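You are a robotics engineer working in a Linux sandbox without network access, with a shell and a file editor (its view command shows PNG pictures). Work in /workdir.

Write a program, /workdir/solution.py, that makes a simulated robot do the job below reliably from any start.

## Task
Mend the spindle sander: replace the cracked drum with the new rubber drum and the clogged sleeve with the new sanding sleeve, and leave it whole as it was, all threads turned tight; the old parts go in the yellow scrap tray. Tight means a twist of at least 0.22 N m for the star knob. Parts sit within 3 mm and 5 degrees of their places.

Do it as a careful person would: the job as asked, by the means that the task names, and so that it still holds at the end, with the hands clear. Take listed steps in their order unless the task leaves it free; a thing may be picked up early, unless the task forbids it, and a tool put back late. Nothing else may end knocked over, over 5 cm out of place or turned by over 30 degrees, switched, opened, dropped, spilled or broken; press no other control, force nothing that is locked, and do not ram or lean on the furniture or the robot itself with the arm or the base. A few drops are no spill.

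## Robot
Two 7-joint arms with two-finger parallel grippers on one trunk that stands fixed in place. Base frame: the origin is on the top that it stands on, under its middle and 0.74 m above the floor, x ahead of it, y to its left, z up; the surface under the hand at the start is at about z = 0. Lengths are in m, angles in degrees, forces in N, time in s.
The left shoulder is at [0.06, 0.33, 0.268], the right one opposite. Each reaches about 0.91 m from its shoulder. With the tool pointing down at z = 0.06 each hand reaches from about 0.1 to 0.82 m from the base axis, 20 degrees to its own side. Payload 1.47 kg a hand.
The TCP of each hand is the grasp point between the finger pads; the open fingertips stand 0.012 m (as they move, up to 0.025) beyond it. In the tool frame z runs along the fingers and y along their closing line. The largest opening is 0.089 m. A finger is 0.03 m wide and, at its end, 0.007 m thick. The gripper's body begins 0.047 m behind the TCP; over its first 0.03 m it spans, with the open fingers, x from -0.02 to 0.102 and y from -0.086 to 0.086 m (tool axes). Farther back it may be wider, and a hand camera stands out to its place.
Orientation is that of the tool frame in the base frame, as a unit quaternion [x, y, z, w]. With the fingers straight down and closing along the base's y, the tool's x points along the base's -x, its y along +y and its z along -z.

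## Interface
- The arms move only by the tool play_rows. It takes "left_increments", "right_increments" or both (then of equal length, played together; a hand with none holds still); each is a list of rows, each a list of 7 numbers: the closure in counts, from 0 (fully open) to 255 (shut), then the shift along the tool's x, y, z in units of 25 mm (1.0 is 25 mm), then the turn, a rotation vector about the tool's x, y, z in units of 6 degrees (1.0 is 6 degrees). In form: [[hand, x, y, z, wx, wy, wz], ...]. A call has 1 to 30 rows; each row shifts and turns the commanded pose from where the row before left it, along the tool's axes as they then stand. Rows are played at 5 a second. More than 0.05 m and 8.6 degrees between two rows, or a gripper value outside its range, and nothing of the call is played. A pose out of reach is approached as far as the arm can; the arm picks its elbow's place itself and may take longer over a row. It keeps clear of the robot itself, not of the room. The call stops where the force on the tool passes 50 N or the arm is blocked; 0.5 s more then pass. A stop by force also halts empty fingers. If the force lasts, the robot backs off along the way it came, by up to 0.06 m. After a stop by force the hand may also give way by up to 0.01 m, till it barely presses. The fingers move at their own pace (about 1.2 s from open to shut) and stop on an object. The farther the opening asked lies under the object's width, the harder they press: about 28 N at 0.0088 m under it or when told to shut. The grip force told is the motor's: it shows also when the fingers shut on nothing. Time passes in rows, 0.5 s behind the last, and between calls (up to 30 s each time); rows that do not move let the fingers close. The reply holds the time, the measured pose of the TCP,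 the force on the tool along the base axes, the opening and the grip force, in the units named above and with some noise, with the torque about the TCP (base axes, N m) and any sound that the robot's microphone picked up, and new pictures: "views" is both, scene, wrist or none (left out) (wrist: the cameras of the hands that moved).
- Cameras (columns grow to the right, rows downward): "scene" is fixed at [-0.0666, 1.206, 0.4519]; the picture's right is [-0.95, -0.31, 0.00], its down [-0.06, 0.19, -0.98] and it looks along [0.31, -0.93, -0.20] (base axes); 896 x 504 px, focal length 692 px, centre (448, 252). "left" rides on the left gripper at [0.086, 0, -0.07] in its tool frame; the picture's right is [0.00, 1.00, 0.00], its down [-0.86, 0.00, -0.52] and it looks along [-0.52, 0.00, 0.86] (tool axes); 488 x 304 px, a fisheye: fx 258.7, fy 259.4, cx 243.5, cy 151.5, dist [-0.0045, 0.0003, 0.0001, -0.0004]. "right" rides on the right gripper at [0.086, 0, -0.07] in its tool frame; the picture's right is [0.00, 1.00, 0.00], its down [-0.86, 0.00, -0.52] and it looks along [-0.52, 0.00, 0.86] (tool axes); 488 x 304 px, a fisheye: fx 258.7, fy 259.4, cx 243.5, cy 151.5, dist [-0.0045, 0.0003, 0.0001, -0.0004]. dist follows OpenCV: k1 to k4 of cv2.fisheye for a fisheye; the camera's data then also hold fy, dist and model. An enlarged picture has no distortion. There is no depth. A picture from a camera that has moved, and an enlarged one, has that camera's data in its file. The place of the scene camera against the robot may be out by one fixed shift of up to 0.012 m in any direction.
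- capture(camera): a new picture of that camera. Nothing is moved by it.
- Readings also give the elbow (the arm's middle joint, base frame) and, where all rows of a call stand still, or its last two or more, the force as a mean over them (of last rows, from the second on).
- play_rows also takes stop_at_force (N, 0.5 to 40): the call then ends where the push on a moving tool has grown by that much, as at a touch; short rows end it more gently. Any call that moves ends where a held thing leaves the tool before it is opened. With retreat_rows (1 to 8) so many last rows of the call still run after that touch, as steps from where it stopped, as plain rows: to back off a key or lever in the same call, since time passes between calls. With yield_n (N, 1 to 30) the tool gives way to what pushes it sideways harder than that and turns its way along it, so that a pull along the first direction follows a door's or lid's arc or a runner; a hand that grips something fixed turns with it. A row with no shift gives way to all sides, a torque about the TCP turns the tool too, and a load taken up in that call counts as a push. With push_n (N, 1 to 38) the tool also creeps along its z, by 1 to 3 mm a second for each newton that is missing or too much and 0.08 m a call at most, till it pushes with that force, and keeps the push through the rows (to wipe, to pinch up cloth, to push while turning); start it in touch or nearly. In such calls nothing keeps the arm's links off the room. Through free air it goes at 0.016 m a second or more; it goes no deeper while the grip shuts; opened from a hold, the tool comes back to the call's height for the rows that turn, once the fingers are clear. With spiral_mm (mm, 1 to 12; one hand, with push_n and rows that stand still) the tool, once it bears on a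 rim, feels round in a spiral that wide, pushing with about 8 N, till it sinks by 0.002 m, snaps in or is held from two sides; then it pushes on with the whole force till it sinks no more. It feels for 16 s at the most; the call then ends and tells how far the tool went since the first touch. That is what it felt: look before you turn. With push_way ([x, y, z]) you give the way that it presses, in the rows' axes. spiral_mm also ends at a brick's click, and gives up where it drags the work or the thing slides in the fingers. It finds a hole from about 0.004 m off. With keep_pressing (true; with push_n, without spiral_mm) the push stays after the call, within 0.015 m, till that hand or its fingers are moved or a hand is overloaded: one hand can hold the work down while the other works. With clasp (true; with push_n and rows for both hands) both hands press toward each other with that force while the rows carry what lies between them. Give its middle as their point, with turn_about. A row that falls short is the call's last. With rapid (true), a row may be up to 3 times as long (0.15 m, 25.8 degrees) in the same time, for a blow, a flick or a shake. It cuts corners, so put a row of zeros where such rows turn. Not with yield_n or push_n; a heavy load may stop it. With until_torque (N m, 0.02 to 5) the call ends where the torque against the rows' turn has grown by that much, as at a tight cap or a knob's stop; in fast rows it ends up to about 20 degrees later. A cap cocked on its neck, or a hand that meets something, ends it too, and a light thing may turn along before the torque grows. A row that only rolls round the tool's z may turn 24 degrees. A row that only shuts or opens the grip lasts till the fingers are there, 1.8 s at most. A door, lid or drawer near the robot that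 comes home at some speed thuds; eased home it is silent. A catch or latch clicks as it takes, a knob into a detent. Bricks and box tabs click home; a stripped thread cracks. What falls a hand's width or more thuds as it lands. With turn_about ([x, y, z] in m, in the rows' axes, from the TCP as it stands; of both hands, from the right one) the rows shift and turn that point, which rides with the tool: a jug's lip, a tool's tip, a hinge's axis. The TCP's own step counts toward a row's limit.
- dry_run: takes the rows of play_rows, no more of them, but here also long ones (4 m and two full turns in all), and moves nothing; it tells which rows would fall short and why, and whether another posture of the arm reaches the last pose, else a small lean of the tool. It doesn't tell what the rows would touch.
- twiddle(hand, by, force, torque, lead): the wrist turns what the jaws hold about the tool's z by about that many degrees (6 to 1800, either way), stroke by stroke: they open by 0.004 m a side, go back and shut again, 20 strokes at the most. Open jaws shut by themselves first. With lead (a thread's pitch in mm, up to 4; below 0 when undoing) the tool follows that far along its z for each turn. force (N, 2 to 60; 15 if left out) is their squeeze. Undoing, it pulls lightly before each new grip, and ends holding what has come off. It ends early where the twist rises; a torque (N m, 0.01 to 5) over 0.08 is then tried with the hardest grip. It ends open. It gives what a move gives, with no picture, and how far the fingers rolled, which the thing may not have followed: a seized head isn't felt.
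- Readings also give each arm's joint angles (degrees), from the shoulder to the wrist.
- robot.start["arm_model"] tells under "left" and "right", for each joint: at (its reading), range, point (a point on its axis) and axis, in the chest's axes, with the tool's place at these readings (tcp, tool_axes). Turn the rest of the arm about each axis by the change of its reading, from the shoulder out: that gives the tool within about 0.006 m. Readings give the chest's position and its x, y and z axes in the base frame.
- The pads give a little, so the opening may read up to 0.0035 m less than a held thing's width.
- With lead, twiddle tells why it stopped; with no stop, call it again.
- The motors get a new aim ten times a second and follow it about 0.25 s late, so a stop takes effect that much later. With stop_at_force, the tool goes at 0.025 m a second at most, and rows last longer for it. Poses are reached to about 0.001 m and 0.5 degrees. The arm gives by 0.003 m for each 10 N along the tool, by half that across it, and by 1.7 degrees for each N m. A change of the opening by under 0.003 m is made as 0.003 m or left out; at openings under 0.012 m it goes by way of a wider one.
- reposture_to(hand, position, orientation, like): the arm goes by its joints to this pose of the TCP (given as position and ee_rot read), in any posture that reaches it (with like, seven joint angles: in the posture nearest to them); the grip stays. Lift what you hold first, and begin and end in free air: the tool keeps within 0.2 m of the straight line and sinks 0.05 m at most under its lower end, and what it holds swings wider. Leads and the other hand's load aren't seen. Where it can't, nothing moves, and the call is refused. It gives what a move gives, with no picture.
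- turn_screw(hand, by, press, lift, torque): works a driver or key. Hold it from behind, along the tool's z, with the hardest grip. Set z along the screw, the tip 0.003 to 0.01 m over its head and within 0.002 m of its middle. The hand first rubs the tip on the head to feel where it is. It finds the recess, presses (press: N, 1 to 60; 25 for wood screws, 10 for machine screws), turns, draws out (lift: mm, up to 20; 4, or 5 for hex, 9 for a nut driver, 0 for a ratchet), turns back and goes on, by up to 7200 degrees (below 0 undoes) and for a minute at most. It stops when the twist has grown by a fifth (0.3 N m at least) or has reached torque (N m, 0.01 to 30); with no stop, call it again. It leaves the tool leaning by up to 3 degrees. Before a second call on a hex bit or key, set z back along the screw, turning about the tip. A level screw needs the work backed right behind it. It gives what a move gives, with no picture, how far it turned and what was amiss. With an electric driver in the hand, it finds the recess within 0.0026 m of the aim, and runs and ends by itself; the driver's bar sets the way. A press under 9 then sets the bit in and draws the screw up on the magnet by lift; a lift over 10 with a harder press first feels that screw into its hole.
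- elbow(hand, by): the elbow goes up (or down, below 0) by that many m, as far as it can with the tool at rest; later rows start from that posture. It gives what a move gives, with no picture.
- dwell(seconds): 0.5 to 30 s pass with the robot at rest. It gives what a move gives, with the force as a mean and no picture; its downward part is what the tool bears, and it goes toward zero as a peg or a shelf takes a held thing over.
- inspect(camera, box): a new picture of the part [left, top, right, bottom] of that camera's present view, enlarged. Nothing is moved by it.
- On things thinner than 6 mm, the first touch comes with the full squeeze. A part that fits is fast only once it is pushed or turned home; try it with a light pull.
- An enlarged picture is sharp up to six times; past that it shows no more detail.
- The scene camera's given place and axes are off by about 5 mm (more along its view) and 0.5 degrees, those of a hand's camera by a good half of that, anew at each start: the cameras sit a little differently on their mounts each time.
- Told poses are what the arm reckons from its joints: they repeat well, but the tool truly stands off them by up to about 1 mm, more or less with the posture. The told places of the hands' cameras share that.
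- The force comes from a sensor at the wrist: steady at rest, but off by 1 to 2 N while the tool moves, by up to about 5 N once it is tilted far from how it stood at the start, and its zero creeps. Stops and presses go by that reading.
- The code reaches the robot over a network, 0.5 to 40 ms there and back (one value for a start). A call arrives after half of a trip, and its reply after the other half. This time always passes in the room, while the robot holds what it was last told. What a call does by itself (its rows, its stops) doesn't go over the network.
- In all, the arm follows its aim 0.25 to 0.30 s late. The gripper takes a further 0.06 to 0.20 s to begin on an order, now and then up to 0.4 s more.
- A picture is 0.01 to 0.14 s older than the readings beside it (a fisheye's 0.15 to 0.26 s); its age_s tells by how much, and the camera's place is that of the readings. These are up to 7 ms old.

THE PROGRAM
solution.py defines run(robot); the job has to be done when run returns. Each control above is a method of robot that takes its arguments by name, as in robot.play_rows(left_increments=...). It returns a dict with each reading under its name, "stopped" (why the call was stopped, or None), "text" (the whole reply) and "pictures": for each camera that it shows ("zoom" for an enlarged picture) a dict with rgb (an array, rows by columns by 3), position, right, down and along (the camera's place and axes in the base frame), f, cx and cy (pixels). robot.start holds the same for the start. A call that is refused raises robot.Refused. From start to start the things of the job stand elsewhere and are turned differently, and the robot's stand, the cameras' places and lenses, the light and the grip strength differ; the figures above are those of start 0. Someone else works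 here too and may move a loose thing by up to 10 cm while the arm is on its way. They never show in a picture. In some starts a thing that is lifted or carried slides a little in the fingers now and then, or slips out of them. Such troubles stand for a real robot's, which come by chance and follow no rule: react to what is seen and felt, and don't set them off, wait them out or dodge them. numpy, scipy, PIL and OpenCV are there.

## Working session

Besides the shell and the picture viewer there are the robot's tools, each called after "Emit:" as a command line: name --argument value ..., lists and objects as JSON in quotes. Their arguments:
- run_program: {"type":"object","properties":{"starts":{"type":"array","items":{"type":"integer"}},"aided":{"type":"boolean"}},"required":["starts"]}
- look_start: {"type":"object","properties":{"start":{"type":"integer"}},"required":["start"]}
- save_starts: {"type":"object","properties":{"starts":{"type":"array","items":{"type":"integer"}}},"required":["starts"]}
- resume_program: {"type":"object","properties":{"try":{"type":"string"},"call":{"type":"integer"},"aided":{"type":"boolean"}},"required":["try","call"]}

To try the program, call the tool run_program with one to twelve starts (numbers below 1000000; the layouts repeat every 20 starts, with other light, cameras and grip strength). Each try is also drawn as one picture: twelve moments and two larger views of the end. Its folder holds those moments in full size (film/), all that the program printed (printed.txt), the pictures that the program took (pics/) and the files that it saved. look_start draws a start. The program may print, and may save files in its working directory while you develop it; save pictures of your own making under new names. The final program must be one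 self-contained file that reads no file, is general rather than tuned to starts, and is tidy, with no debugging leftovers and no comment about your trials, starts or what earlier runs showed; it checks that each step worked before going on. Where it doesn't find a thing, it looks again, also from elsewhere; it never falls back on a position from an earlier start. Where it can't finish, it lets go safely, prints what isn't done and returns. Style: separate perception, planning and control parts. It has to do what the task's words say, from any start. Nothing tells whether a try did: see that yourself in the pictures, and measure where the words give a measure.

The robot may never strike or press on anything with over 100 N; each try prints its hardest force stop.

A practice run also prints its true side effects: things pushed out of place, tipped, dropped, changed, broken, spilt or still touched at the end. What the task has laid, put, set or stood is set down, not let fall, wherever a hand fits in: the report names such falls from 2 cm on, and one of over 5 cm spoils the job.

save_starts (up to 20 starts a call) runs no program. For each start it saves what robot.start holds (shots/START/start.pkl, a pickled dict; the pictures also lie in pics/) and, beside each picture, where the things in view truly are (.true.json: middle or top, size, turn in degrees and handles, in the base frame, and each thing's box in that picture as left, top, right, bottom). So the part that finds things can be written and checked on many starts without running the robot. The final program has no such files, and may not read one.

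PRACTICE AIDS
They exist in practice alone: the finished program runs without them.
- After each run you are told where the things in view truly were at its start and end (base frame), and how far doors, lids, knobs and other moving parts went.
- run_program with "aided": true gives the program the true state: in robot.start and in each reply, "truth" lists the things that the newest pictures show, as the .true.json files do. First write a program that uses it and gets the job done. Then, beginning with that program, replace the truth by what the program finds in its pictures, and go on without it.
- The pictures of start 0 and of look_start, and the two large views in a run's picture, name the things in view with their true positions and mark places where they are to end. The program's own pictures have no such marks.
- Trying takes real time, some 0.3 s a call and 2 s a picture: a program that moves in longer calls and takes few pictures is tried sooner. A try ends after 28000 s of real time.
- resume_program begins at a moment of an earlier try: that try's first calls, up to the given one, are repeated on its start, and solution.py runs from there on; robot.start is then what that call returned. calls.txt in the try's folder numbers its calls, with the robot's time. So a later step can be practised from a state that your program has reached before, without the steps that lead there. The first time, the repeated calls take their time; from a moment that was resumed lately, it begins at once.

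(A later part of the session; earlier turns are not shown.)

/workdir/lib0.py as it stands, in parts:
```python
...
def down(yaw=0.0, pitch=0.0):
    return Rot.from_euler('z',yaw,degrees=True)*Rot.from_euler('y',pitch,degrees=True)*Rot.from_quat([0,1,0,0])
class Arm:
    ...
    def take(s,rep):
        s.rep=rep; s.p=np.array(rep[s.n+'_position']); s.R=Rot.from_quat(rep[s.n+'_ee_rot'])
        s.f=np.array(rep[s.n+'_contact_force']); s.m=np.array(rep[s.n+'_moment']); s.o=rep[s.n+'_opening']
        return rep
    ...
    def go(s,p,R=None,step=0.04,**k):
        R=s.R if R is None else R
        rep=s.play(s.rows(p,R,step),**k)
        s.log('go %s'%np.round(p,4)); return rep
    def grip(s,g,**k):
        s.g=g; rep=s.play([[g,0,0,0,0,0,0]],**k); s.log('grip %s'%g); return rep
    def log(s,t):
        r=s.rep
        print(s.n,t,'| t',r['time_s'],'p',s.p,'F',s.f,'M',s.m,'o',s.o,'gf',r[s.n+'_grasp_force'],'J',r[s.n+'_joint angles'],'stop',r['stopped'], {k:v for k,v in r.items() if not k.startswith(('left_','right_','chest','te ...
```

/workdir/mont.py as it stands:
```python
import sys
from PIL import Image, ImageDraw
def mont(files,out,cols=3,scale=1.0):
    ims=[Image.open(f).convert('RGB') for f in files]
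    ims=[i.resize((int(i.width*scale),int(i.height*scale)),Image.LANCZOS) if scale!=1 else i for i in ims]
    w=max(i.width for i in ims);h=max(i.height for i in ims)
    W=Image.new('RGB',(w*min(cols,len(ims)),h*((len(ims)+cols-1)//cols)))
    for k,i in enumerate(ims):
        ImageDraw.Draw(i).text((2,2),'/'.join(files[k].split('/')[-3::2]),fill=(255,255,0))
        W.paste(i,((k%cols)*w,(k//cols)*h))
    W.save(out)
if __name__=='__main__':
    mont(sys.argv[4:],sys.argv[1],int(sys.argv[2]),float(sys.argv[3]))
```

Emit:
run_program --starts '[6]' --aided true

```text
start 6: the program ran to its end; ended at 108 s after 36 calls; force stops 0; side effects: none; picture: runs/003_start6/film.png
truly, at the start (base frame, m): new rubber drum middle [0.159, 0.204, 0.03], turned -138.0 degrees; new sanding sleeve middle [0.257, 0.128, 0.03], turned 165.0 degrees; clamp washer middle [0.265, -0.07, 0.17], turned -90.0 degrees; star knob middle [0.265, -0.07, 0.189], turned -90.0 degrees; clogged sleeve middle [0.265, -0.07, 0.134], turned -90.0 degrees; yellow scrap tray top [0.27, -0.325, 0.004], turned -90.0 degrees; leaflet middle [0.575, -0.244, 0.133], turned -85.0 degrees; spindle sander middle [0.27, -0.07, 0.093], turned -90.0 degrees; yellow scrap tray middle [0.27, -0.325, 0.018], turned -90.0 degrees
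truly, at the end (base frame, m): new rubber drum middle [0.159, 0.204, 0.03], turned -138.0 degrees; new sanding sleeve middle [0.257, 0.128, 0.03], turned 165.0 degrees; clamp washer middle [0.265, -0.07, 0.17], turned -90.0 degrees; star knob middle [0.265, -0.07, 0.191], turned -89.0 degrees; clogged sleeve middle [0.265, -0.07, 0.134], turned -90.0 degrees; yellow scrap tray top [0.27, -0.325, 0.004], turned -90.0 degrees; spindle sander middle [0.27, -0.07, 0.093], turned -90.0 degrees; yellow scrap tray middle [0.27, -0.325, 0.018], turned -90.0 degrees; leaflet middle [0.575, -0.244, 0.133], turned -85.0 degrees
 42.6 p [ 0.265  -0.0703  0.2073] F [0.4 0.1 0.1] M [-0.02  0.05  0.  ] o 0.0648 gf 0.0 J [96.8, -34.4, -39.9, 144.3, -23.8, 65.6, -107.4] stop None {"right joints allow a turn about the tool's z of": [350.0, -110.0]}
right tw | t 107.5 p [ 0.266  -0.0701  0.2113] F [0.2 0.1 0.1] M [-0.03  0.02  0.  ] o 0.0621 gf 0.0 J [101.2, -37.1, -43.5, 143.6, -26.5, 67.4, -105.4] stop None {'fingers rolled': -720.0, 'strokes': 6}
time_s: 107.5
left_position: [0.3499, 0.3301, 0.4196]
left_ee_rot: [0.0, 1.0, 0.0, 0.001]
left_contact_force: [-0.2, -0.2, 0.0]
left_mean force: [-0.21, -0.23, -0.01]
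left_moment: [0.03, -0.04, 0.0]
left_opening: 0.0888
left_grasp_force: 0.0
left_joint angles: [38.9, -37.5, -22.9, 114.4, -14.0, 100.4, -162.3]
left_elbow: [-0.0361, 0.4339, 0.5298]
right_position: [0.266, -0.0701, 0.2113]
right_ee_rot: [-0.003, 1.0, 0.002, -0.001]
right_contact_force: [0.2, 0.1, 0.1]
right_mean force: [0.2, 0.07, 0.27]
right_moment: [-0.03, 0.02, 0.0]
right_opening: 0.0621
right_grasp_force: 0.0
right_joint angles: [101.2, -37.1, -43.5, 143.6, -26.5, 67.4, -105.4]
right_elbow: [0.1241, -0.467, 0.525]
chest position: [0.0002, 0.0, 0.2679]
chest axes: [[1.0, 0.0, 0.0], [0.0, 1.0, 0.0], [0.0, 0.0, 1.0]]
fingers rolled: -720.0
strokes: 6
[{'name': 'new rubber drum', 'centre': [0.159, 0.204, 0.03], 'size': [0.038, 0.038, 0.06], 'yaw': -138.0, 'tilt': 0, 'foot_top_z': [0.0, 0.06]}, {'name': 'new sanding sleeve', 'centre': [0.257, 0.128, 0.03], 'size': [0.044, 0.044, 0.059], 'yaw': 165.0, 'tilt': 0, 'foot_top_z': [0.0, 0.059]}, {'name': 'clamp washer', 'centre': [0.265, -0.07, 0.17], 'size': [0.044, 0.042, 0.012], 'yaw': -90.0, 'tilt': 0, 'foot_top_z': [0.164, 0.176]}, {'name': 'star knob', 'centre': [0.265, -0.07, 0.191], 'size': [0.042, 0.039, 0.026], 'yaw': -89.0, 'tilt': 0, 'foot_top_z': [0.178, 0.204]}, {'name': 'clogged sleeve', 'centre': [0.265, -0.07, 0.134], 'size': [0.044, 0.044, 0.059], 'yaw': -90.0, 'tilt': 0, 'foot_top_z': [0.104, 0.163]}, {'name': 'yellow scrap tray', 'top': [0.27, -0.325, 0.004], 'size': [0.166, 0.136], 'yaw': -90.0}, {'name': 'spindle sander', 'centre': [0.27, -0.07, 0.093], 'size': [0.23, 0.19, 0.185], 'yaw': -90.0, 'tilt': 0, 'foot_top_z': [0.0, 0.185]}, {'name': 'yellow scrap tray', 'centre': [0.27, -0.325, 0.018], 'size': [0.18, 0.15, 0.035], 'yaw': -90.0, 'tilt': 0, 'foot_top_z': [0.0, 0.035]}, {'name': 'leaflet', 'centre':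 [0.575, -0.244, 0.133], 'size': [0.42, 0.193, 0.265], 'yaw': -85.0, 'tilt': 0, 'foot_top_z': [0.0, 0.265]}]
```

```bash
cd /workdir/runs/003_start6; grep '==>' printed.txt; ls pics; cd pics; python3 /workdir/mont.py /tmp/a.png 2 1 *zoom.png 0[3-9]*_right.png
```

```text
   ==> g 0 open 0.0888 z 0.1126 [0.4 0.  0.8]
   ==> g 60 open 0.068 z 0.1195 [-0.1 -1.   1.1]
   ==> g 100 open 0.054 z 0.1225 [-0.5 -0.1  0.9]
   ==> g 130 open 0.044 z 0.1241 [0.  0.1 0.4]
   ==> g 170 open 0.03 z 0.1251 [-0.2 -0.2  0.6]
   ==> g 255 open 0.0 z 0.1247 [0.3 0.4 0.7]
000_left.json
000_left.png
000_right.json
000_right.png
000_scene.json
000_scene.png
039_right.json
039_right.png
039_scene.json
039_scene.png
040_zoom.json
040_zoom.png
043_zoom.json
043_zoom.png
044_right.json
044_right.png
```

View /tmp/a.png

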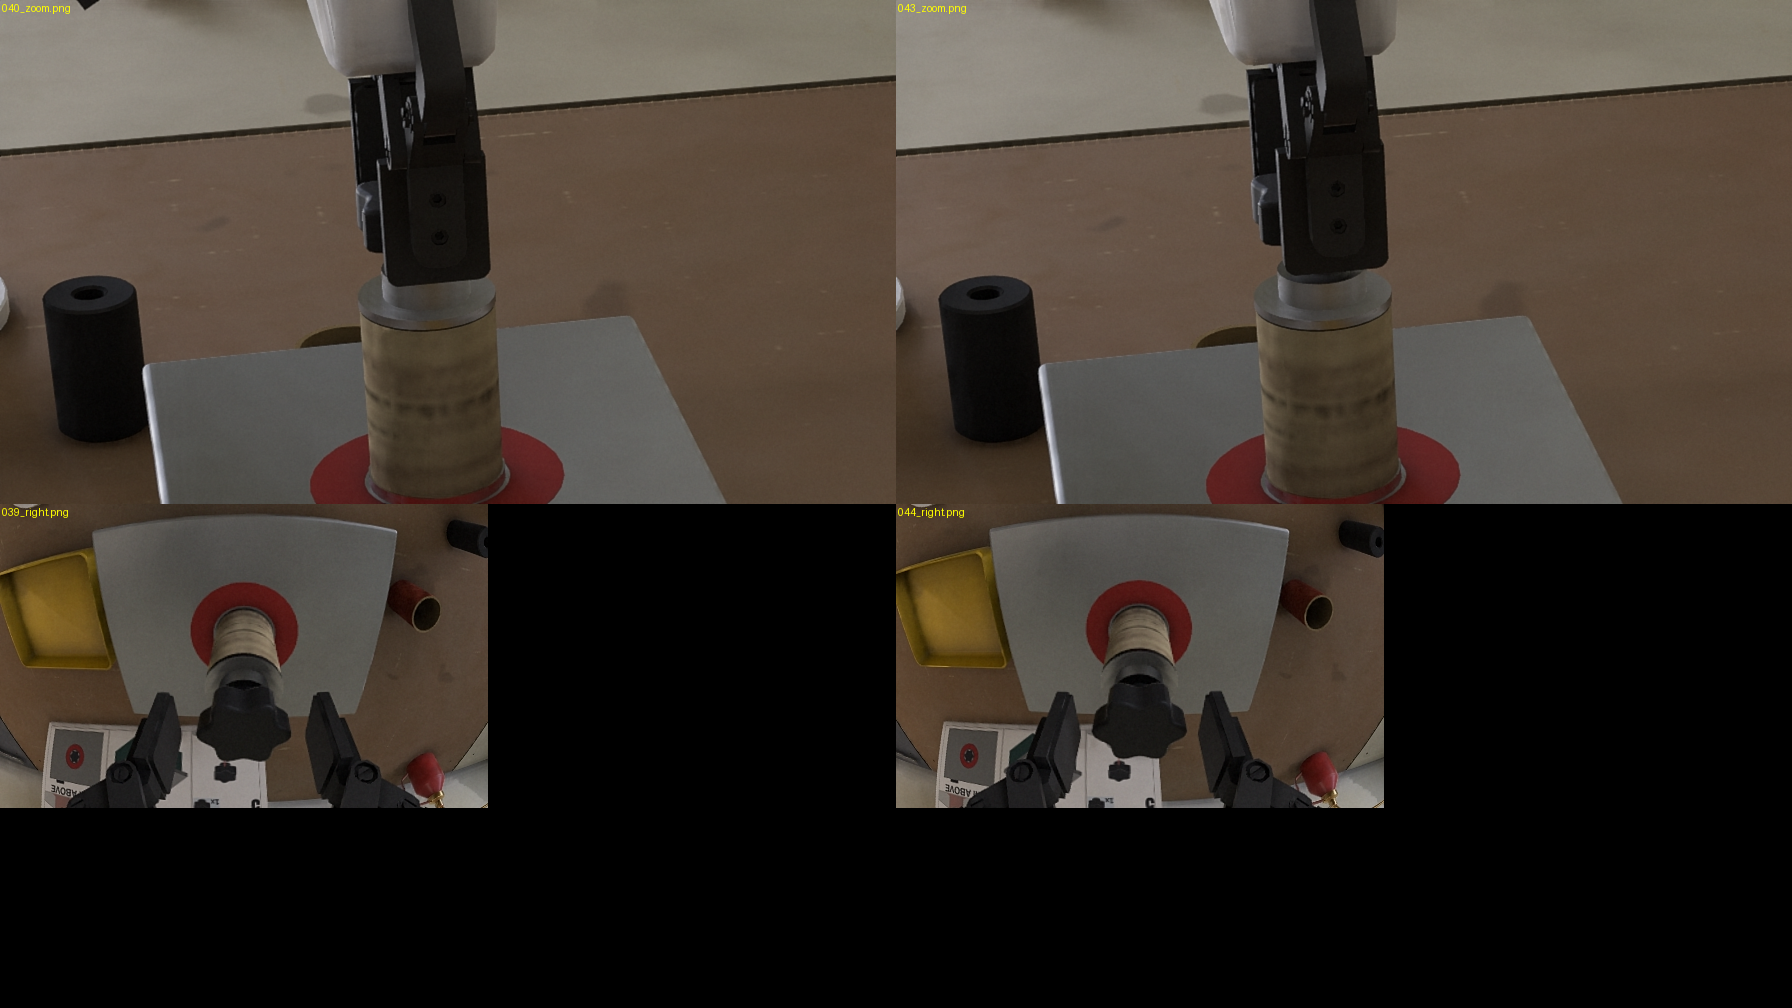

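```bash
cd /workdir; tail -5 runs/003_start6/calls.txt; cat >> lib0.py <<'E'
def tr(rep,*names):
    for t in rep.get('truth',[]):
        if 'centre' in t and any(n in t['name'] for n in names): print('      T',t['name'],t['centre'],t['size'],t['yaw'],t['tilt'],t['foot_top_z'])
def extra(r):
    return {k:v for k,v in r.items() if not k.startswith(('left_','right_','chest','text','pictures','time_s','truth'))}
E
cat lib0.py > solution.py; cat >> solution.py <<'E'
def run(robot):
    L=Arm(robot,'left');R=Arm(robot,'right')
    for i in range(6):
        r=R.take(robot.twiddle(hand='right',by=-720,force=30,torque=1.0,lead=-1.25)); R.log('tw')
        tr(robot.capture(camera='right'),'knob')
        if r['right_grasp_force']>3: print(r['text']); break
    robot.inspect(camera='scene',box=[310,130,430,250])
    R.g=255
    R.go(R.p+[0,0,0.04],step=0.005)
    robot.inspect(camera='scene',box=[310,110,430,230])
    tr(robot.capture(camera='right'),'knob')
    robot.inspect(camera='right',box=[170,100,320,280])
E
```

```text
32 42.6 s play_rows
33 42.6 s inspect
34 107.5 s twiddle
35 107.6 s inspect
36 107.6 s capture
```

Emit:
resume_program --try "003_start6" --call 34 --aided true

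```text
start 6: the program ran to its end; ended at 261 s after 11 calls; force stops 0; side effects: ss knob is still touched; picture: runs/004_start6/film.png
truly, at the start (base frame, m): new rubber drum middle [0.159, 0.204, 0.03], turned -138.0 degrees; new sanding sleeve middle [0.257, 0.128, 0.03], turned 165.0 degrees; clamp washer middle [0.265, -0.07, 0.17], turned -90.0 degrees; star knob middle [0.265, -0.07, 0.189], turned -90.0 degrees; clogged sleeve middle [0.265, -0.07, 0.134], turned -90.0 degrees; yellow scrap tray top [0.27, -0.325, 0.004], turned -90.0 degrees; leaflet middle [0.575, -0.244, 0.133], turned -85.0 degrees; spindle sander middle [0.27, -0.07, 0.093], turned -90.0 degrees; yellow scrap tray middle [0.27, -0.325, 0.018], turned -90.0 degrees
truly, at the end (base frame, m): new rubber drum middle [0.159, 0.204, 0.03], turned -138.0 degrees; new sanding sleeve middle [0.257, 0.128, 0.03], turned 165.0 degrees; clamp washer middle [0.265, -0.07, 0.17], turned -90.0 degrees; star knob middle [0.265, -0.07, 0.242], turned -178.0 degrees; clogged sleeve middle [0.265, -0.07, 0.134], turned -90.0 degrees; yellow scrap tray top [0.27, -0.325, 0.004], turned -90.0 degrees; spindle sander middle [0.27, -0.07, 0.093], turned -90.0 degrees; yellow scrap tray middle [0.27, -0.325, 0.018], turned -90.0 degrees; leaflet middle [0.575, -0.244, 0.133], turned -85.0 degrees
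right tw | t 172.3 p [ 0.266  -0.0699  0.2155] F [0.2 0.1 0.2] M [-0.02  0.02 -0.01] o 0.0621 gf 0.0 J [102.1, -37.0, -44.0, 142.4, -26.1, 68.8, -105.9] stop None {'fingers rolled': -720.0, 'strokes': 6}
      T star knob [0.265, -0.07, 0.194] [0.042, 0.039, 0.026] -89.0 0 [0.181, 0.207]
right tw | t 238.2 p [ 0.2661 -0.0698  0.2185] F [0.5 0.  0.3] M [ 0.    0.07 -0.01] o 0.0632 gf 0.1 J [102.8, -37.3, -44.1, 141.9, -26.5, 69.7, -105.5] stop None {'fingers rolled': -720.0, 'strokes': 6}
      T star knob [0.265, -0.07, 0.196] [0.042, 0.039, 0.026] -88.0 0 [0.183, 0.209]
right tw | t 258.4 p [ 0.2668 -0.0707  0.225 ] F [0.2 0.  0. ] M [-0.01  0.02 -0.01] o 0.0424 gf 26.8 J [133.6, -67.6, -57.8, 137.3, -50.7, 93.6, -172.5] stop it has come off its thread and is still held {'fingers rolled': -270.0, 'strokes': 3}
      T star knob [0.266, -0.07, 0.202] [0.042, 0.039, 0.026] -178.0 3 [0.188, 0.216]
time_s: 258.4
left_position: [0.3498, 0.3301, 0.4196]
left_ee_rot: [0.0, 1.0, 0.0, 0.001]
left_contact_force: [-0.2, -0.3, 0.1]
left_moment: [0.05, -0.04, 0.0]
left_opening: 0.0888
left_grasp_force: 0.1
left_joint angles: [38.9, -37.5, -23.0, 114.4, -14.0, 100.5, -162.2]
left_elbow: [-0.036, 0.4341, 0.5301]
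right_position: [0.2668, -0.0707, 0.225]
right_ee_rot: [0.714, -0.7, 0.0, 0.009]
right_contact_force: [0.2, 0.0, 0.0]
right_moment: [-0.01, 0.02, -0.01]
right_opening: 0.0424
right_grasp_force: 26.8
right_joint angles: [133.6, -67.6, -57.8, 137.3, -50.7, 93.6, -172.5]
right_elbow: [0.272, -0.4879, 0.4061]
chest position: [0.0002, 0.0, 0.2679]
chest axes: [[1.0, 0.0, 0.0], [0.0, 1.0, 0.0], [0.0, 0.0, 1.0]]
fingers rolled: -270.0
strokes: 3
stopped: it has come off its thread and is still held
right go [ 0.2668 -0.0707  0.265 ] | t 260.9 p [ 0.2662 -0.071   0.2649] F [ 0.1  0.1 -0.1] M [-0.02  0.01 -0.01] o 0.0424 gf 27.1 J [137.3, -68.8, -53.4, 131.8, -48.6, 100.6, -171.1] stop None {"right joints allow a turn about the tool's z of": [360.0, -20.0]}
      T star knob [0.265, -0.07, 0.242] [0.042, 0.039, 0.026] -178.0 3 [0.228, 0.256]
```

```bash
cd /workdir/runs/004_start6; ls pics; cat calls.txt | tail -13; cd pics; python3 /workdir/mont.py /tmp/a.png 2 1 *zoom.png $(ls *_right.png | tail -1)
```

```text
046_right.json
046_right.png
049_right.json
049_right.png
052_right.json
052_right.png
053_zoom.json
053_zoom.png
055_zoom.json
055_zoom.png
056_right.json
056_right.png
057_zoom.json
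057_zoom.png
33 42.6 s inspect
34 107.5 s twiddle
35 172.3 s twiddle
36 172.4 s capture
37 238.2 s twiddle
38 238.3 s capture
39 258.4 s twiddle
40 258.4 s capture
41 258.5 s inspect
42 260.9 s play_rows
43 260.9 s inspect
44 260.9 s capture
45 261.0 s inspect
```

View /tmp/a.png

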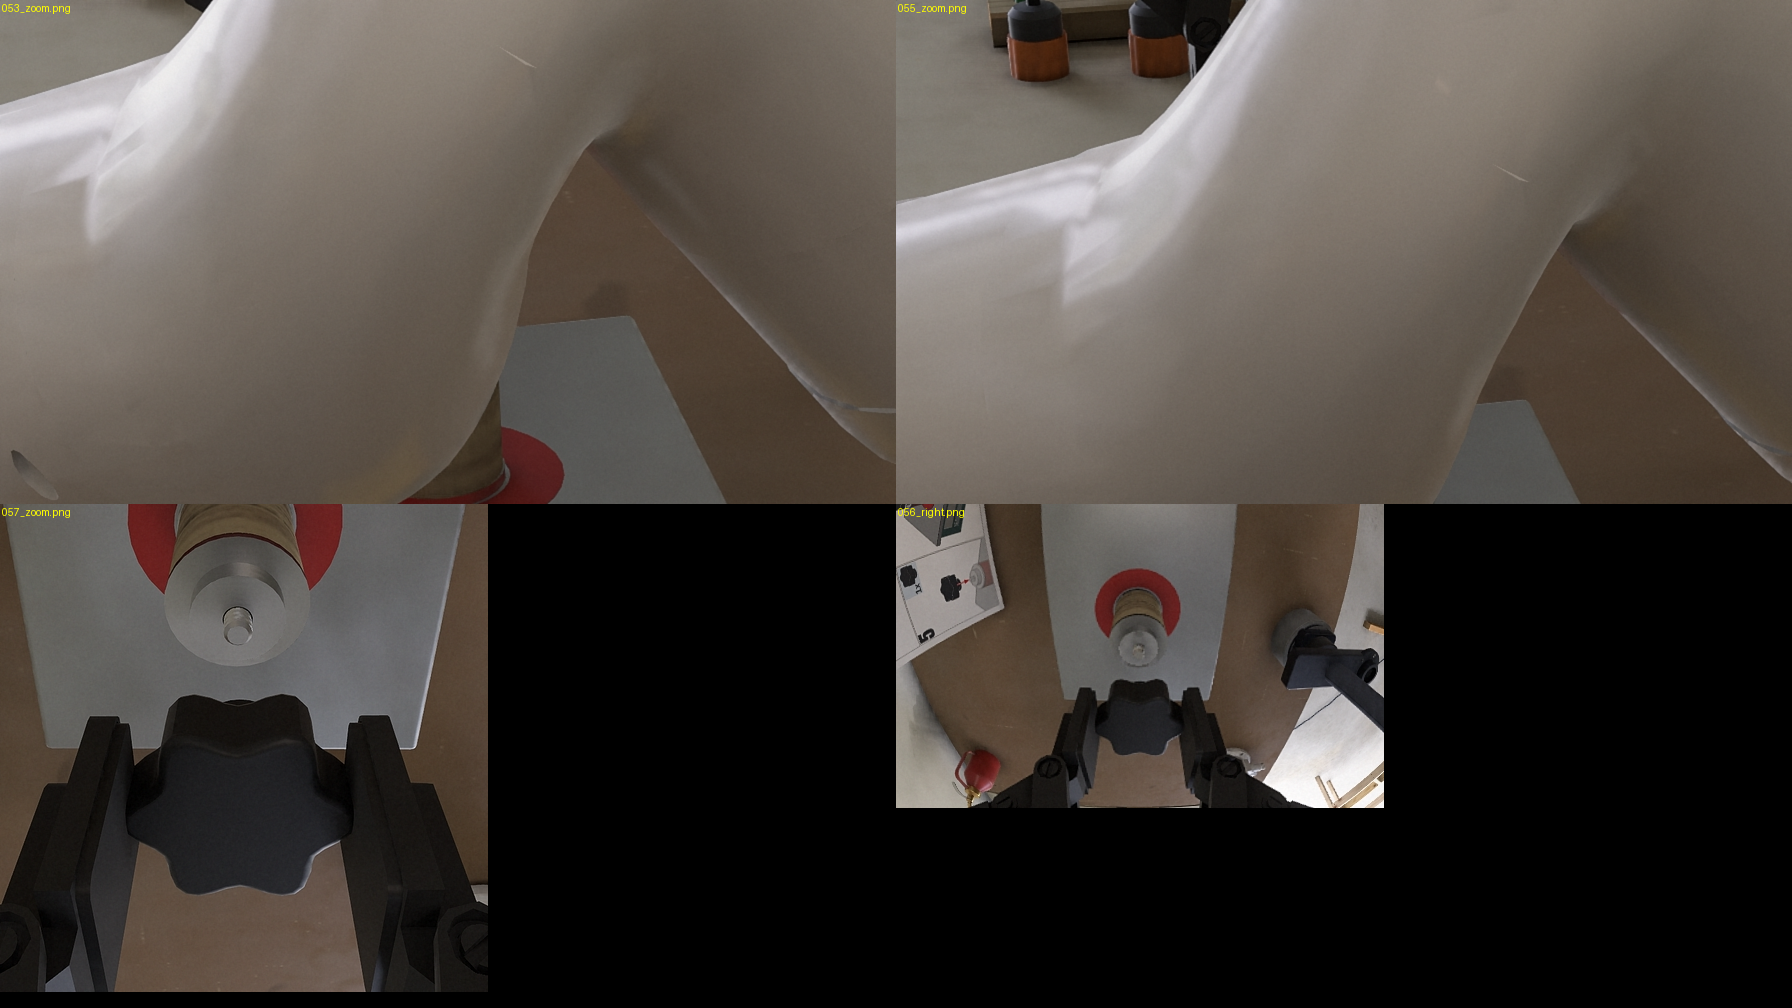

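```bash
cd /workdir; cat >> lib0.py <<'E'
def G(w): return float(np.clip(255*(1-w/0.0888),0,255))
def proj(pic,P):
    d=np.array(P)-pic['position']; x,y,z=d@pic['right'],d@pic['down'],d@pic['along']
    if pic.get('model')=='fisheye':
        r=np.hypot(x,y); th=np.arctan2(r,z); k=pic['dist']; td=th*(1+k[0]*th**2+k[1]*th**4+k[2]*th**6+k[3]*th**8)
        s=td/max(r,1e-9); return np.array([pic['cx']+pic['f']*x*s,pic['cy']+pic['fy']*y*s])
    return np.array([pic['cx']+pic['f']*x/z,pic['cy']+pic['f']*y/z])
def zoom(robot,cam,P,half):
    pic=robot.capture(camera=cam)['pictures'][cam]; u=proj(pic,P)
    return robot.inspect(camera=cam,box=[int(u[0]-half),int(u[1]-half),int(u[0]+half),int(u[1]+half)])
E
cat lib0.py > solution.py; cat >> solution.py <<'E'
def run(robot):
    L=Arm(robot,'left');R=Arm(robot,'right'); R.g=255
    S=np.array([0.265,-0.07,0])
    R.go([0.265,-0.07,0.27],down(0))
    # side camera
    Rl=down(-90)*Rot.from_euler('y',-25,degrees=True)
    L.go([0.30,0.25,0.32],down(-45))
    L.go([0.265,0.15,0.24],down(-90)*Rot.from_euler('y',-35,degrees=True),views='wrist')
    def side(z=0.16,h=45): 
        r=robot.inspect(camera='left',box=box(z,h)); tr(r,'knob','washer','clogged','cracked')
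    pic=L.rep['pictures']['left']
    def box(z,h):
        u=proj(pic,S+[0,0,z]); return [int(u[0]-h),int(u[1]-h),int(u[0]+h),int(u[1]+h)]
    side(0.22)
    R.go([0.33,-0.15,0.27]); R.go([0.33,-0.15,0.15]); R.go([0.33,-0.15,0.12],step=0.002,stop_at_force=3)
    R.grip(G(0.06)); R.go([0.33,-0.15,0.25]); side(0.17,35)
    R.go(S+[0,0,0.25]); R.grip(G(0.05)); R.go(S+[0,0,0.194],step=0.01); R.grip(255); side(0.18,35)
    for dz in (0.003,0.01,0.03,0.06): R.go(S+[0,0,0.194+dz],step=0.003)
    side(0.19,45)
    robot.inspect(camera='right',box=[170,80,320,230])
    R.go([0.20,-0.15,0.25]); R.go([0.20,-0.15,0.14]); R.go([0.20,-0.15,0.12],step=0.002,stop_at_force=3)
    R.grip(G(0.05)); R.go([0.20,-0.15,0.25]); side(0.16,35)
    R.go(S+[0,0,0.23]); R.grip(G(0.065));robot.inspect(camera='right',box=[170,80,320,230])
    R.go(S+[0,0,0.16],step=0.01); R.grip(G(0.040)); side(0.16,45)
    for dz in (0.002,0.005,0.01,0.02,0.04,0.06,0.1): R.go(S+[0,0,0.16+dz],step=0.003)
    side(0.17,65)
    robot.inspect(camera='right',box=[170,50,320,270])
E
```

```text
(no output)
```

Emit:
resume_program --try "004_start6" --call 42 --aided true

```text
start 6: the program ran to its end; ended at 312 s after 42 calls; force stops 0; side effects: ss old sleeve is still touched; picture: runs/005_start6/film.png
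truly, at the start (base frame, m): new rubber drum middle [0.159, 0.204, 0.03], turned -138.0 degrees; new sanding sleeve middle [0.257, 0.128, 0.03], turned 165.0 degrees; clamp washer middle [0.265, -0.07, 0.17], turned -90.0 degrees; star knob middle [0.265, -0.07, 0.189], turned -90.0 degrees; clogged sleeve middle [0.265, -0.07, 0.134], turned -90.0 degrees; yellow scrap tray top [0.27, -0.325, 0.004], turned -90.0 degrees; leaflet middle [0.575, -0.244, 0.133], turned -85.0 degrees; spindle sander middle [0.27, -0.07, 0.093], turned -90.0 degrees; yellow scrap tray middle [0.27, -0.325, 0.018], turned -90.0 degrees
truly, at the end (base frame, m): new rubber drum middle [0.159, 0.204, 0.03], turned -138.0 degrees; new sanding sleeve middle [0.257, 0.128, 0.03], turned 165.0 degrees; clamp washer middle [0.201, -0.15, 0.106], turned -90.0 degrees; star knob middle [0.33, -0.15, 0.113], turned 91.0 degrees; cracked drum middle [0.265, -0.07, 0.134], turned -90.0 degrees; clogged sleeve middle [0.265, -0.07, 0.234], turned -90.0 degrees; yellow scrap tray top [0.27, -0.325, 0.004], turned -90.0 degrees; spindle sander middle [0.27, -0.07, 0.093], turned -90.0 degrees; yellow scrap tray middle [0.27, -0.325, 0.018], turned -90.0 degrees; leaflet middle [0.575, -0.244, 0.133], turned -85.0 degrees
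he tool's z of": [300.0, -100.0]}
      T clamp washer [0.201, -0.15, 0.106] [0.044, 0.042, 0.012] -90.0 0 [0.1, 0.112]
      T star knob [0.33, -0.15, 0.113] [0.042, 0.039, 0.026] 91.0 0 [0.1, 0.126]
      T cracked drum [0.265, -0.07, 0.134] [0.038, 0.038, 0.06] -90.0 0 [0.104, 0.164]
      T clogged sleeve [0.265, -0.07, 0.134] [0.044, 0.044, 0.059] -90.0 0 [0.104, 0.163]
right go [ 0.265 -0.07   0.162] | t 301.0 p [ 0.2647 -0.0694  0.162 ] F [0.2 0.1 0. ] M [-0.01  0.03  0.  ] o 0.0435 gf 8.6 J [119.7, -48.4, -61.5, 146.9, -44.9, 68.9, -91.5] stop None {"right joints allow a turn about the tool's z of": [300.0, -100.0]}
right go [ 0.265 -0.07   0.165] | t 302.0 p [ 0.2654 -0.0706  0.1649] F [0.2 0.  0.4] M [0.   0.03 0.  ] o 0.0435 gf 8.8 J [119.3, -48.7, -61.0, 146.7, -44.6, 69.4, -91.7] stop None {"right joints allow a turn about the tool's z of": [300.0, -100.0]}
right go [ 0.265 -0.07   0.17 ] | t 302.9 p [ 0.2644 -0.0702  0.1704] F [0.1 0.  0. ] M [ 0.01  0.02 -0.01] o 0.0435 gf 8.8 J [119.2, -48.9, -60.0, 146.2, -44.0, 70.3, -91.8] stop None {"right joints allow a turn about the tool's z of": [300.0, -100.0]}
right go [ 0.265 -0.07   0.18 ] | t 304.3 p [ 0.2653 -0.0699  0.1796] F [ 0.2  0.1 -0.1] M [-0.02  0.02  0.  ] o 0.0435 gf 8.4 J [119.4, -49.7, -59.1, 145.2, -43.5, 72.2, -91.7] stop None {"right joints allow a turn about the tool's z of": [300.0, -100.0]}
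right go [ 0.265 -0.07   0.2  ] | t 306.2 p [ 0.2658 -0.0697  0.2002] F [ 0.1  0.  -0.1] M [-0.03  0.04  0.  ] o 0.0435 gf 8.5 J [118.9, -50.1, -56.3, 143.0, -41.4, 75.2, -92.5] stop None {"right joints allow a turn about the tool's z of": [300.0, -100.0]}
right go [ 0.265 -0.07   0.22 ] | t 308.2 p [ 0.2649 -0.07    0.2194] F [ 0.2 -0.1  0.2] M [0.02 0.03 0.  ] o 0.0435 gf 8.8 J [118.5, -50.3, -53.7, 140.9, -39.4, 78.0, -92.9] stop None {"right joints allow a turn about the tool's z of": [350.0, -110.0]}
right go [ 0.265 -0.07   0.26 ] | t 311.6 p [ 0.2649 -0.0698  0.2603] F [0.4 0.  0. ] M [0.   0.05 0.  ] o 0.0435 gf 8.3 J [118.9, -50.4, -49.5, 135.6, -36.2, 83.9, -93.6] stop None {"right joints allow a turn about the tool's z of": [350.0, -120.0]}
      T clamp washer [0.201, -0.15, 0.106] [0.044, 0.042, 0.012] -90.0 0 [0.1, 0.112]
      T star knob [0.33, -0.15, 0.113] [0.042, 0.039, 0.026] 91.0 0 [0.1, 0.126]
      T cracked drum [0.265, -0.07, 0.134] [0.038, 0.038, 0.06] -90.0 0 [0.104, 0.164]
      T clogged sleeve [0.265, -0.07, 0.234] [0.044, 0.044, 0.059] -90.0 0 [0.204, 0.263]
```

```bash
cd /workdir/runs/005_start6; sed 's/ J \[.*stop/ stop/; s/{"[lr].*}//' printed.txt | cut -c1-200 | head -56; cd pics; python3 /workdir/mont.py /tmp/a.png 4 1 *zoom.png
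```

```text
right go [ 0.265 -0.07   0.27 ] | t 263.8 p [ 0.2653 -0.0707  0.2695] F [ 0.2 -0.2  0.2] M [ 0.03  0.02 -0.01] o 0.0424 gf 27.4 stop None 
left go [0.3  0.25 0.32] | t 265.6 p [0.2997 0.2496 0.3199] F [-0.2 -0.1  0.5] M [ 0.   -0.03  0.  ] o 0.0888 gf 0.0 stop None 
left go [0.265 0.15  0.24 ] | t 267.6 p [0.2707 0.1639 0.2528] F [ 0.3 -0.2  0.8] M [0.11 0.   0.  ] o 0.0888 gf 0.0 stop None {'left hand out of reach, approached as far as the arm can': 'row 7 (row 
      T clamp washer [0.265, -0.07, 0.17] [0.044, 0.042, 0.012] -90.0 0 [0.164, 0.176]
      T star knob [0.265, -0.07, 0.247] [0.042, 0.039, 0.026] 91.0 3 [0.232, 0.261]
      T clogged sleeve [0.265, -0.07, 0.134] [0.044, 0.044, 0.059] -90.0 0 [0.104, 0.163]
right go [ 0.33 -0.15  0.27] | t 268.9 p [ 0.3295 -0.1502  0.27  ] F [ 0.   0.2 -0.3] M [-0.03  0.   -0.01] o 0.0424 gf 27.4 stop None 
right go [ 0.33 -0.15  0.15] | t 270.2 p [ 0.33   -0.1499  0.1503] F [0.2 0.1 0.1] M [-0.01  0.02 -0.01] o 0.0424 gf 27.0 stop None 
right go [ 0.33 -0.15  0.12] | t 272.6 p [ 0.3303 -0.1501  0.1365] F [ 0.2 -0.1  1. ] M [0.   0.04 0.  ] o 0.0424 gf 27.0 stopped in row 9 (right hand): the force on the tool changed by as much as was
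right grip 82.70270270270271 | t 273.8 p [ 0.3303 -0.1501  0.1365] F [0.4 0.1 0.4] M [-0.01  0.05 -0.01] o 0.0599 gf 0.1 stop None 
right go [ 0.33 -0.15  0.25] | t 275.0 p [ 0.3293 -0.1499  0.2503] F [0.2 0.1 0.3] M [-0.02  0.02 -0.01] o 0.0599 gf 0.1 stop None 
      T clamp washer [0.265, -0.07, 0.17] [0.044, 0.042, 0.012] -90.0 0 [0.164, 0.176]
      T star knob [0.33, -0.15, 0.113] [0.042, 0.039, 0.026] 91.0 0 [0.1, 0.126]
      T clogged sleeve [0.265, -0.07, 0.134] [0.044, 0.044, 0.059] -90.0 0 [0.104, 0.163]
right go [ 0.265 -0.07   0.25 ] | t 276.2 p [ 0.2651 -0.0691  0.2498] F [0.2 0.1 0.1] M [-0.01  0.03 -0.01] o 0.0599 gf 0.0 stop None 
right grip 111.41891891891892 | t 277.1 p [ 0.2658 -0.0697  0.2496] F [0.3 0.  0.1] M [ 0.01  0.04 -0.01] o 0.05 gf 0.1 stop None 
right go [ 0.265 -0.07   0.194] | t 278.9 p [ 0.2643 -0.07    0.1931] F [0.4 0.  0. ] M [0.   0.06 0.  ] o 0.05 gf 0.1 stop None 
right grip 255 | t 280.7 p [ 0.2643 -0.0701  0.1932] F [0.4 0.1 0.5] M [-0.03  0.03  0.  ] o 0.0281 gf 27.8 stop None 
      T clamp washer [0.265, -0.07, 0.17] [0.044, 0.042, 0.012] -90.0 0 [0.164, 0.176]
      T star knob [0.33, -0.15, 0.113] [0.042, 0.039, 0.026] 91.0 0 [0.1, 0.126]
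      T cracked drum [0.265, -0.07, 0.134] [0.038, 0.038, 0.06] -90.0 0 [0.104, 0.164]
      T clogged sleeve [0.265, -0.07, 0.134] [0.044, 0.044, 0.059] -90.0 0 [0.104, 0.163]
right go [ 0.265 -0.07   0.197] | t 281.7 p [ 0.2651 -0.0696  0.1973] F [-0.3 -0.1 -0.3] M [-0.02  0.04  0.  ] o 0.0281 gf 27.4 stop None 
right go [ 0.265 -0.07   0.204] | t 282.8 p [ 0.265  -0.0698  0.2039] F [-0.5  0.2 -0.1] M [-0.03  0.04 -0.01] o 0.0281 gf 27.4 stop None 
right go [ 0.265 -0.07   0.224] | t 284.8 p [ 0.2651 -0.0702  0.2243] F [ 0.1  0.  -0.2] M [ 0.01  0.02 -0.01] o 0.0281 gf 28.0 stop None 
right go [ 0.265 -0.07   0.254] | t 287.4 p [ 0.2652 -0.0703  0.2537] F [ 0.4  0.  -0.2] M [ 0.01  0.05 -0.01] o 0.0281 gf 27.9 stop None 
      T clamp washer [0.266, -0.07, 0.231] [0.044, 0.042, 0.012] -90.0 0 [0.224, 0.237]
      T star knob [0.33, -0.15, 0.113] [0.042, 0.039, 0.026] 91.0 0 [0.1, 0.126]
      T cracked drum [0.265, -0.07, 0.134] [0.038, 0.038, 0.06] -90.0 0 [0.104, 0.164]
      T clogged sleeve [0.265, -0.07, 0.134] [0.044, 0.044, 0.059] -90.0 0 [0.104, 0.163]
right go [ 0.2  -0.15  0.25] | t 288.6 p [ 0.2002 -0.1501  0.2502] F [ 0.6  0.  -0.2] M [-0.01  0.07 -0.01] o 0.0281 gf 27.8 stop None 
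right go [ 0.2  -0.15  0.14] | t 289.8 p [ 0.2002 -0.1491  0.1402] F [ 0.1  0.  -0.1] M [0.01 0.02 0.  ] o 0.0281 gf 28.3 stop None 
right go [ 0.2  -0.15  0.12] | t 291.9 p [ 0.2001 -0.15    0.129 ] F [ 0.2 -0.3  0.8] M [-0.02  0.02  0.  ] o 0.0281 gf 27.6 stopped in row 8 (right hand): the force on the tool changed by as much as 
right grip 111.41891891891892 | t 293.1 p [ 0.2001 -0.15    0.129 ] F [ 0.2 -0.3  0.2] M [0.04 0.03 0.  ] o 0.05 gf 0.1 stop None 
right go [ 0.2  -0.15  0.25] | t 294.4 p [ 0.1998 -0.1509  0.2503] F [0.  0.2 0.1] M [-0.04  0.   -0.01] o 0.05 gf 0.0 stop None 
      T clamp washer [0.201, -0.15, 0.106] [0.044, 0.042, 0.012] -90.0 0 [0.1, 0.112]
      T star knob [0.33, -0.15, 0.113] [0.042, 0.039, 0.026] 91.0 0 [0.1, 0.126]
      T cracked drum [0.265, -0.07, 0.134] [0.038, 0.038, 0.06] -90.0 0 [0.104, 0.164]
      T clogged sleeve [0.265, -0.07, 0.134] [0.044, 0.044, 0.059] -90.0 0 [0.104, 0.163]
right go [ 0.265 -0.07   0.23 ] | t 295.7 p [ 0.2656 -0.07    0.2298] F [0.1 0.1 0. ] M [-0.01  0.    0.  ] o 0.05 gf 0.0 stop None 
right grip 68.34459459459461 | t 296.8 p [ 0.2654 -0.0702  0.2298] F [0.  0.  0.2] M [-0.01 -0.01  0.  ] o 0.0648 gf 0.1 stop None 
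right go [ 0.265 -0.07   0.16 ] | t 298.8 p [ 0.2646 -0.0704  0.16  ] F [0.  0.  0.2] M [0.   0.   0.01] o 0.0648 gf 0.0 stop None 
right grip 140.13513513513513 | t 300.2 p [ 0.2645 -0.0704  0.16  ] F [ 0.1 -0.1  0.2] M [0.02 0.02 0.  ] o 0.0435 gf 9.1 stop None 
      T clamp washer [0.201, -0.15, 0.106] [0.044, 0.042, 0.012] -90.0 0 [0.1, 0.112]
      T star knob [0.33, -0.15, 0.113] [0.042, 0.039, 0.026] 91.0 0 [0.1, 0.126]
      T cracked drum [0.265, -0.07, 0.134] [0.038, 0.038, 0.06] -90.0 0 [0.104, 0.164]
      T clogged sleeve [0.265, -0.07, 0.134] [0.044, 0.044, 0.059] -90.0 0 [0.104, 0.163]
right go [ 0.265 -0.07   0.162] | t 301.0 p [ 0.2647 -0.0694  0.162 ] F [0.2 0.1 0. ] M [-0.01  0.03  0.  ] o 0.0435 gf 8.6 stop None 
right go [ 0.265 -0.07   0.165] | t 302.0 p [ 0.2654 -0.0706  0.1649] F [0.2 0.  0.4] M [0.   0.03 0.  ] o 0.0435 gf 8.8 stop None 
right go [ 0.265 -0.07   0.17 ] | t 302.9 p [ 0.2644 -0.0702  0.1704] F [0.1 0.  0. ] M [ 0.01  0.02 -0.01] o 0.0435 gf 8.8 stop None 
right go [ 0.265 -0.07   0.18 ] | t 304.3 p [ 0.2653 -0.0699  0.1796] F [ 0.2  0.1 -0.1] M [-0.02  0.02  0.  ] o 0.0435 gf 8.4 stop None 
right go [ 0.265 -0.07   0.2  ] | t 306.2 p [ 0.2658 -0.0697  0.2002] F [ 0.1  0.  -0.1] M [-0.03  0.04  0.  ] o 0.0435 gf 8.5 stop None 
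right go [ 0.265 -0.07   0.22 ] | t 308.2 p [ 0.2649 -0.07    0.2194] F [ 0.2 -0.1  0.2] M [0.02 0.03 0.  ] o 0.0435 gf 8.8 stop None 
right go [ 0.265 -0.07   0.26 ] | t 311.6 p [ 0.2649 -0.0698  0.2603] F [0.4 0.  0. ] M [0.   0.05 0.  ] o 0.0435 gf 8.3 stop None 
      T clamp washer [0.201, -0.15, 0.106] [0.044, 0.042, 0.012] -90.0 0 [0.1, 0.112]
      T star knob [0.33, -0.15, 0.113] [0.042, 0.039, 0.026] 91.0 0 [0.1, 0.126]
```

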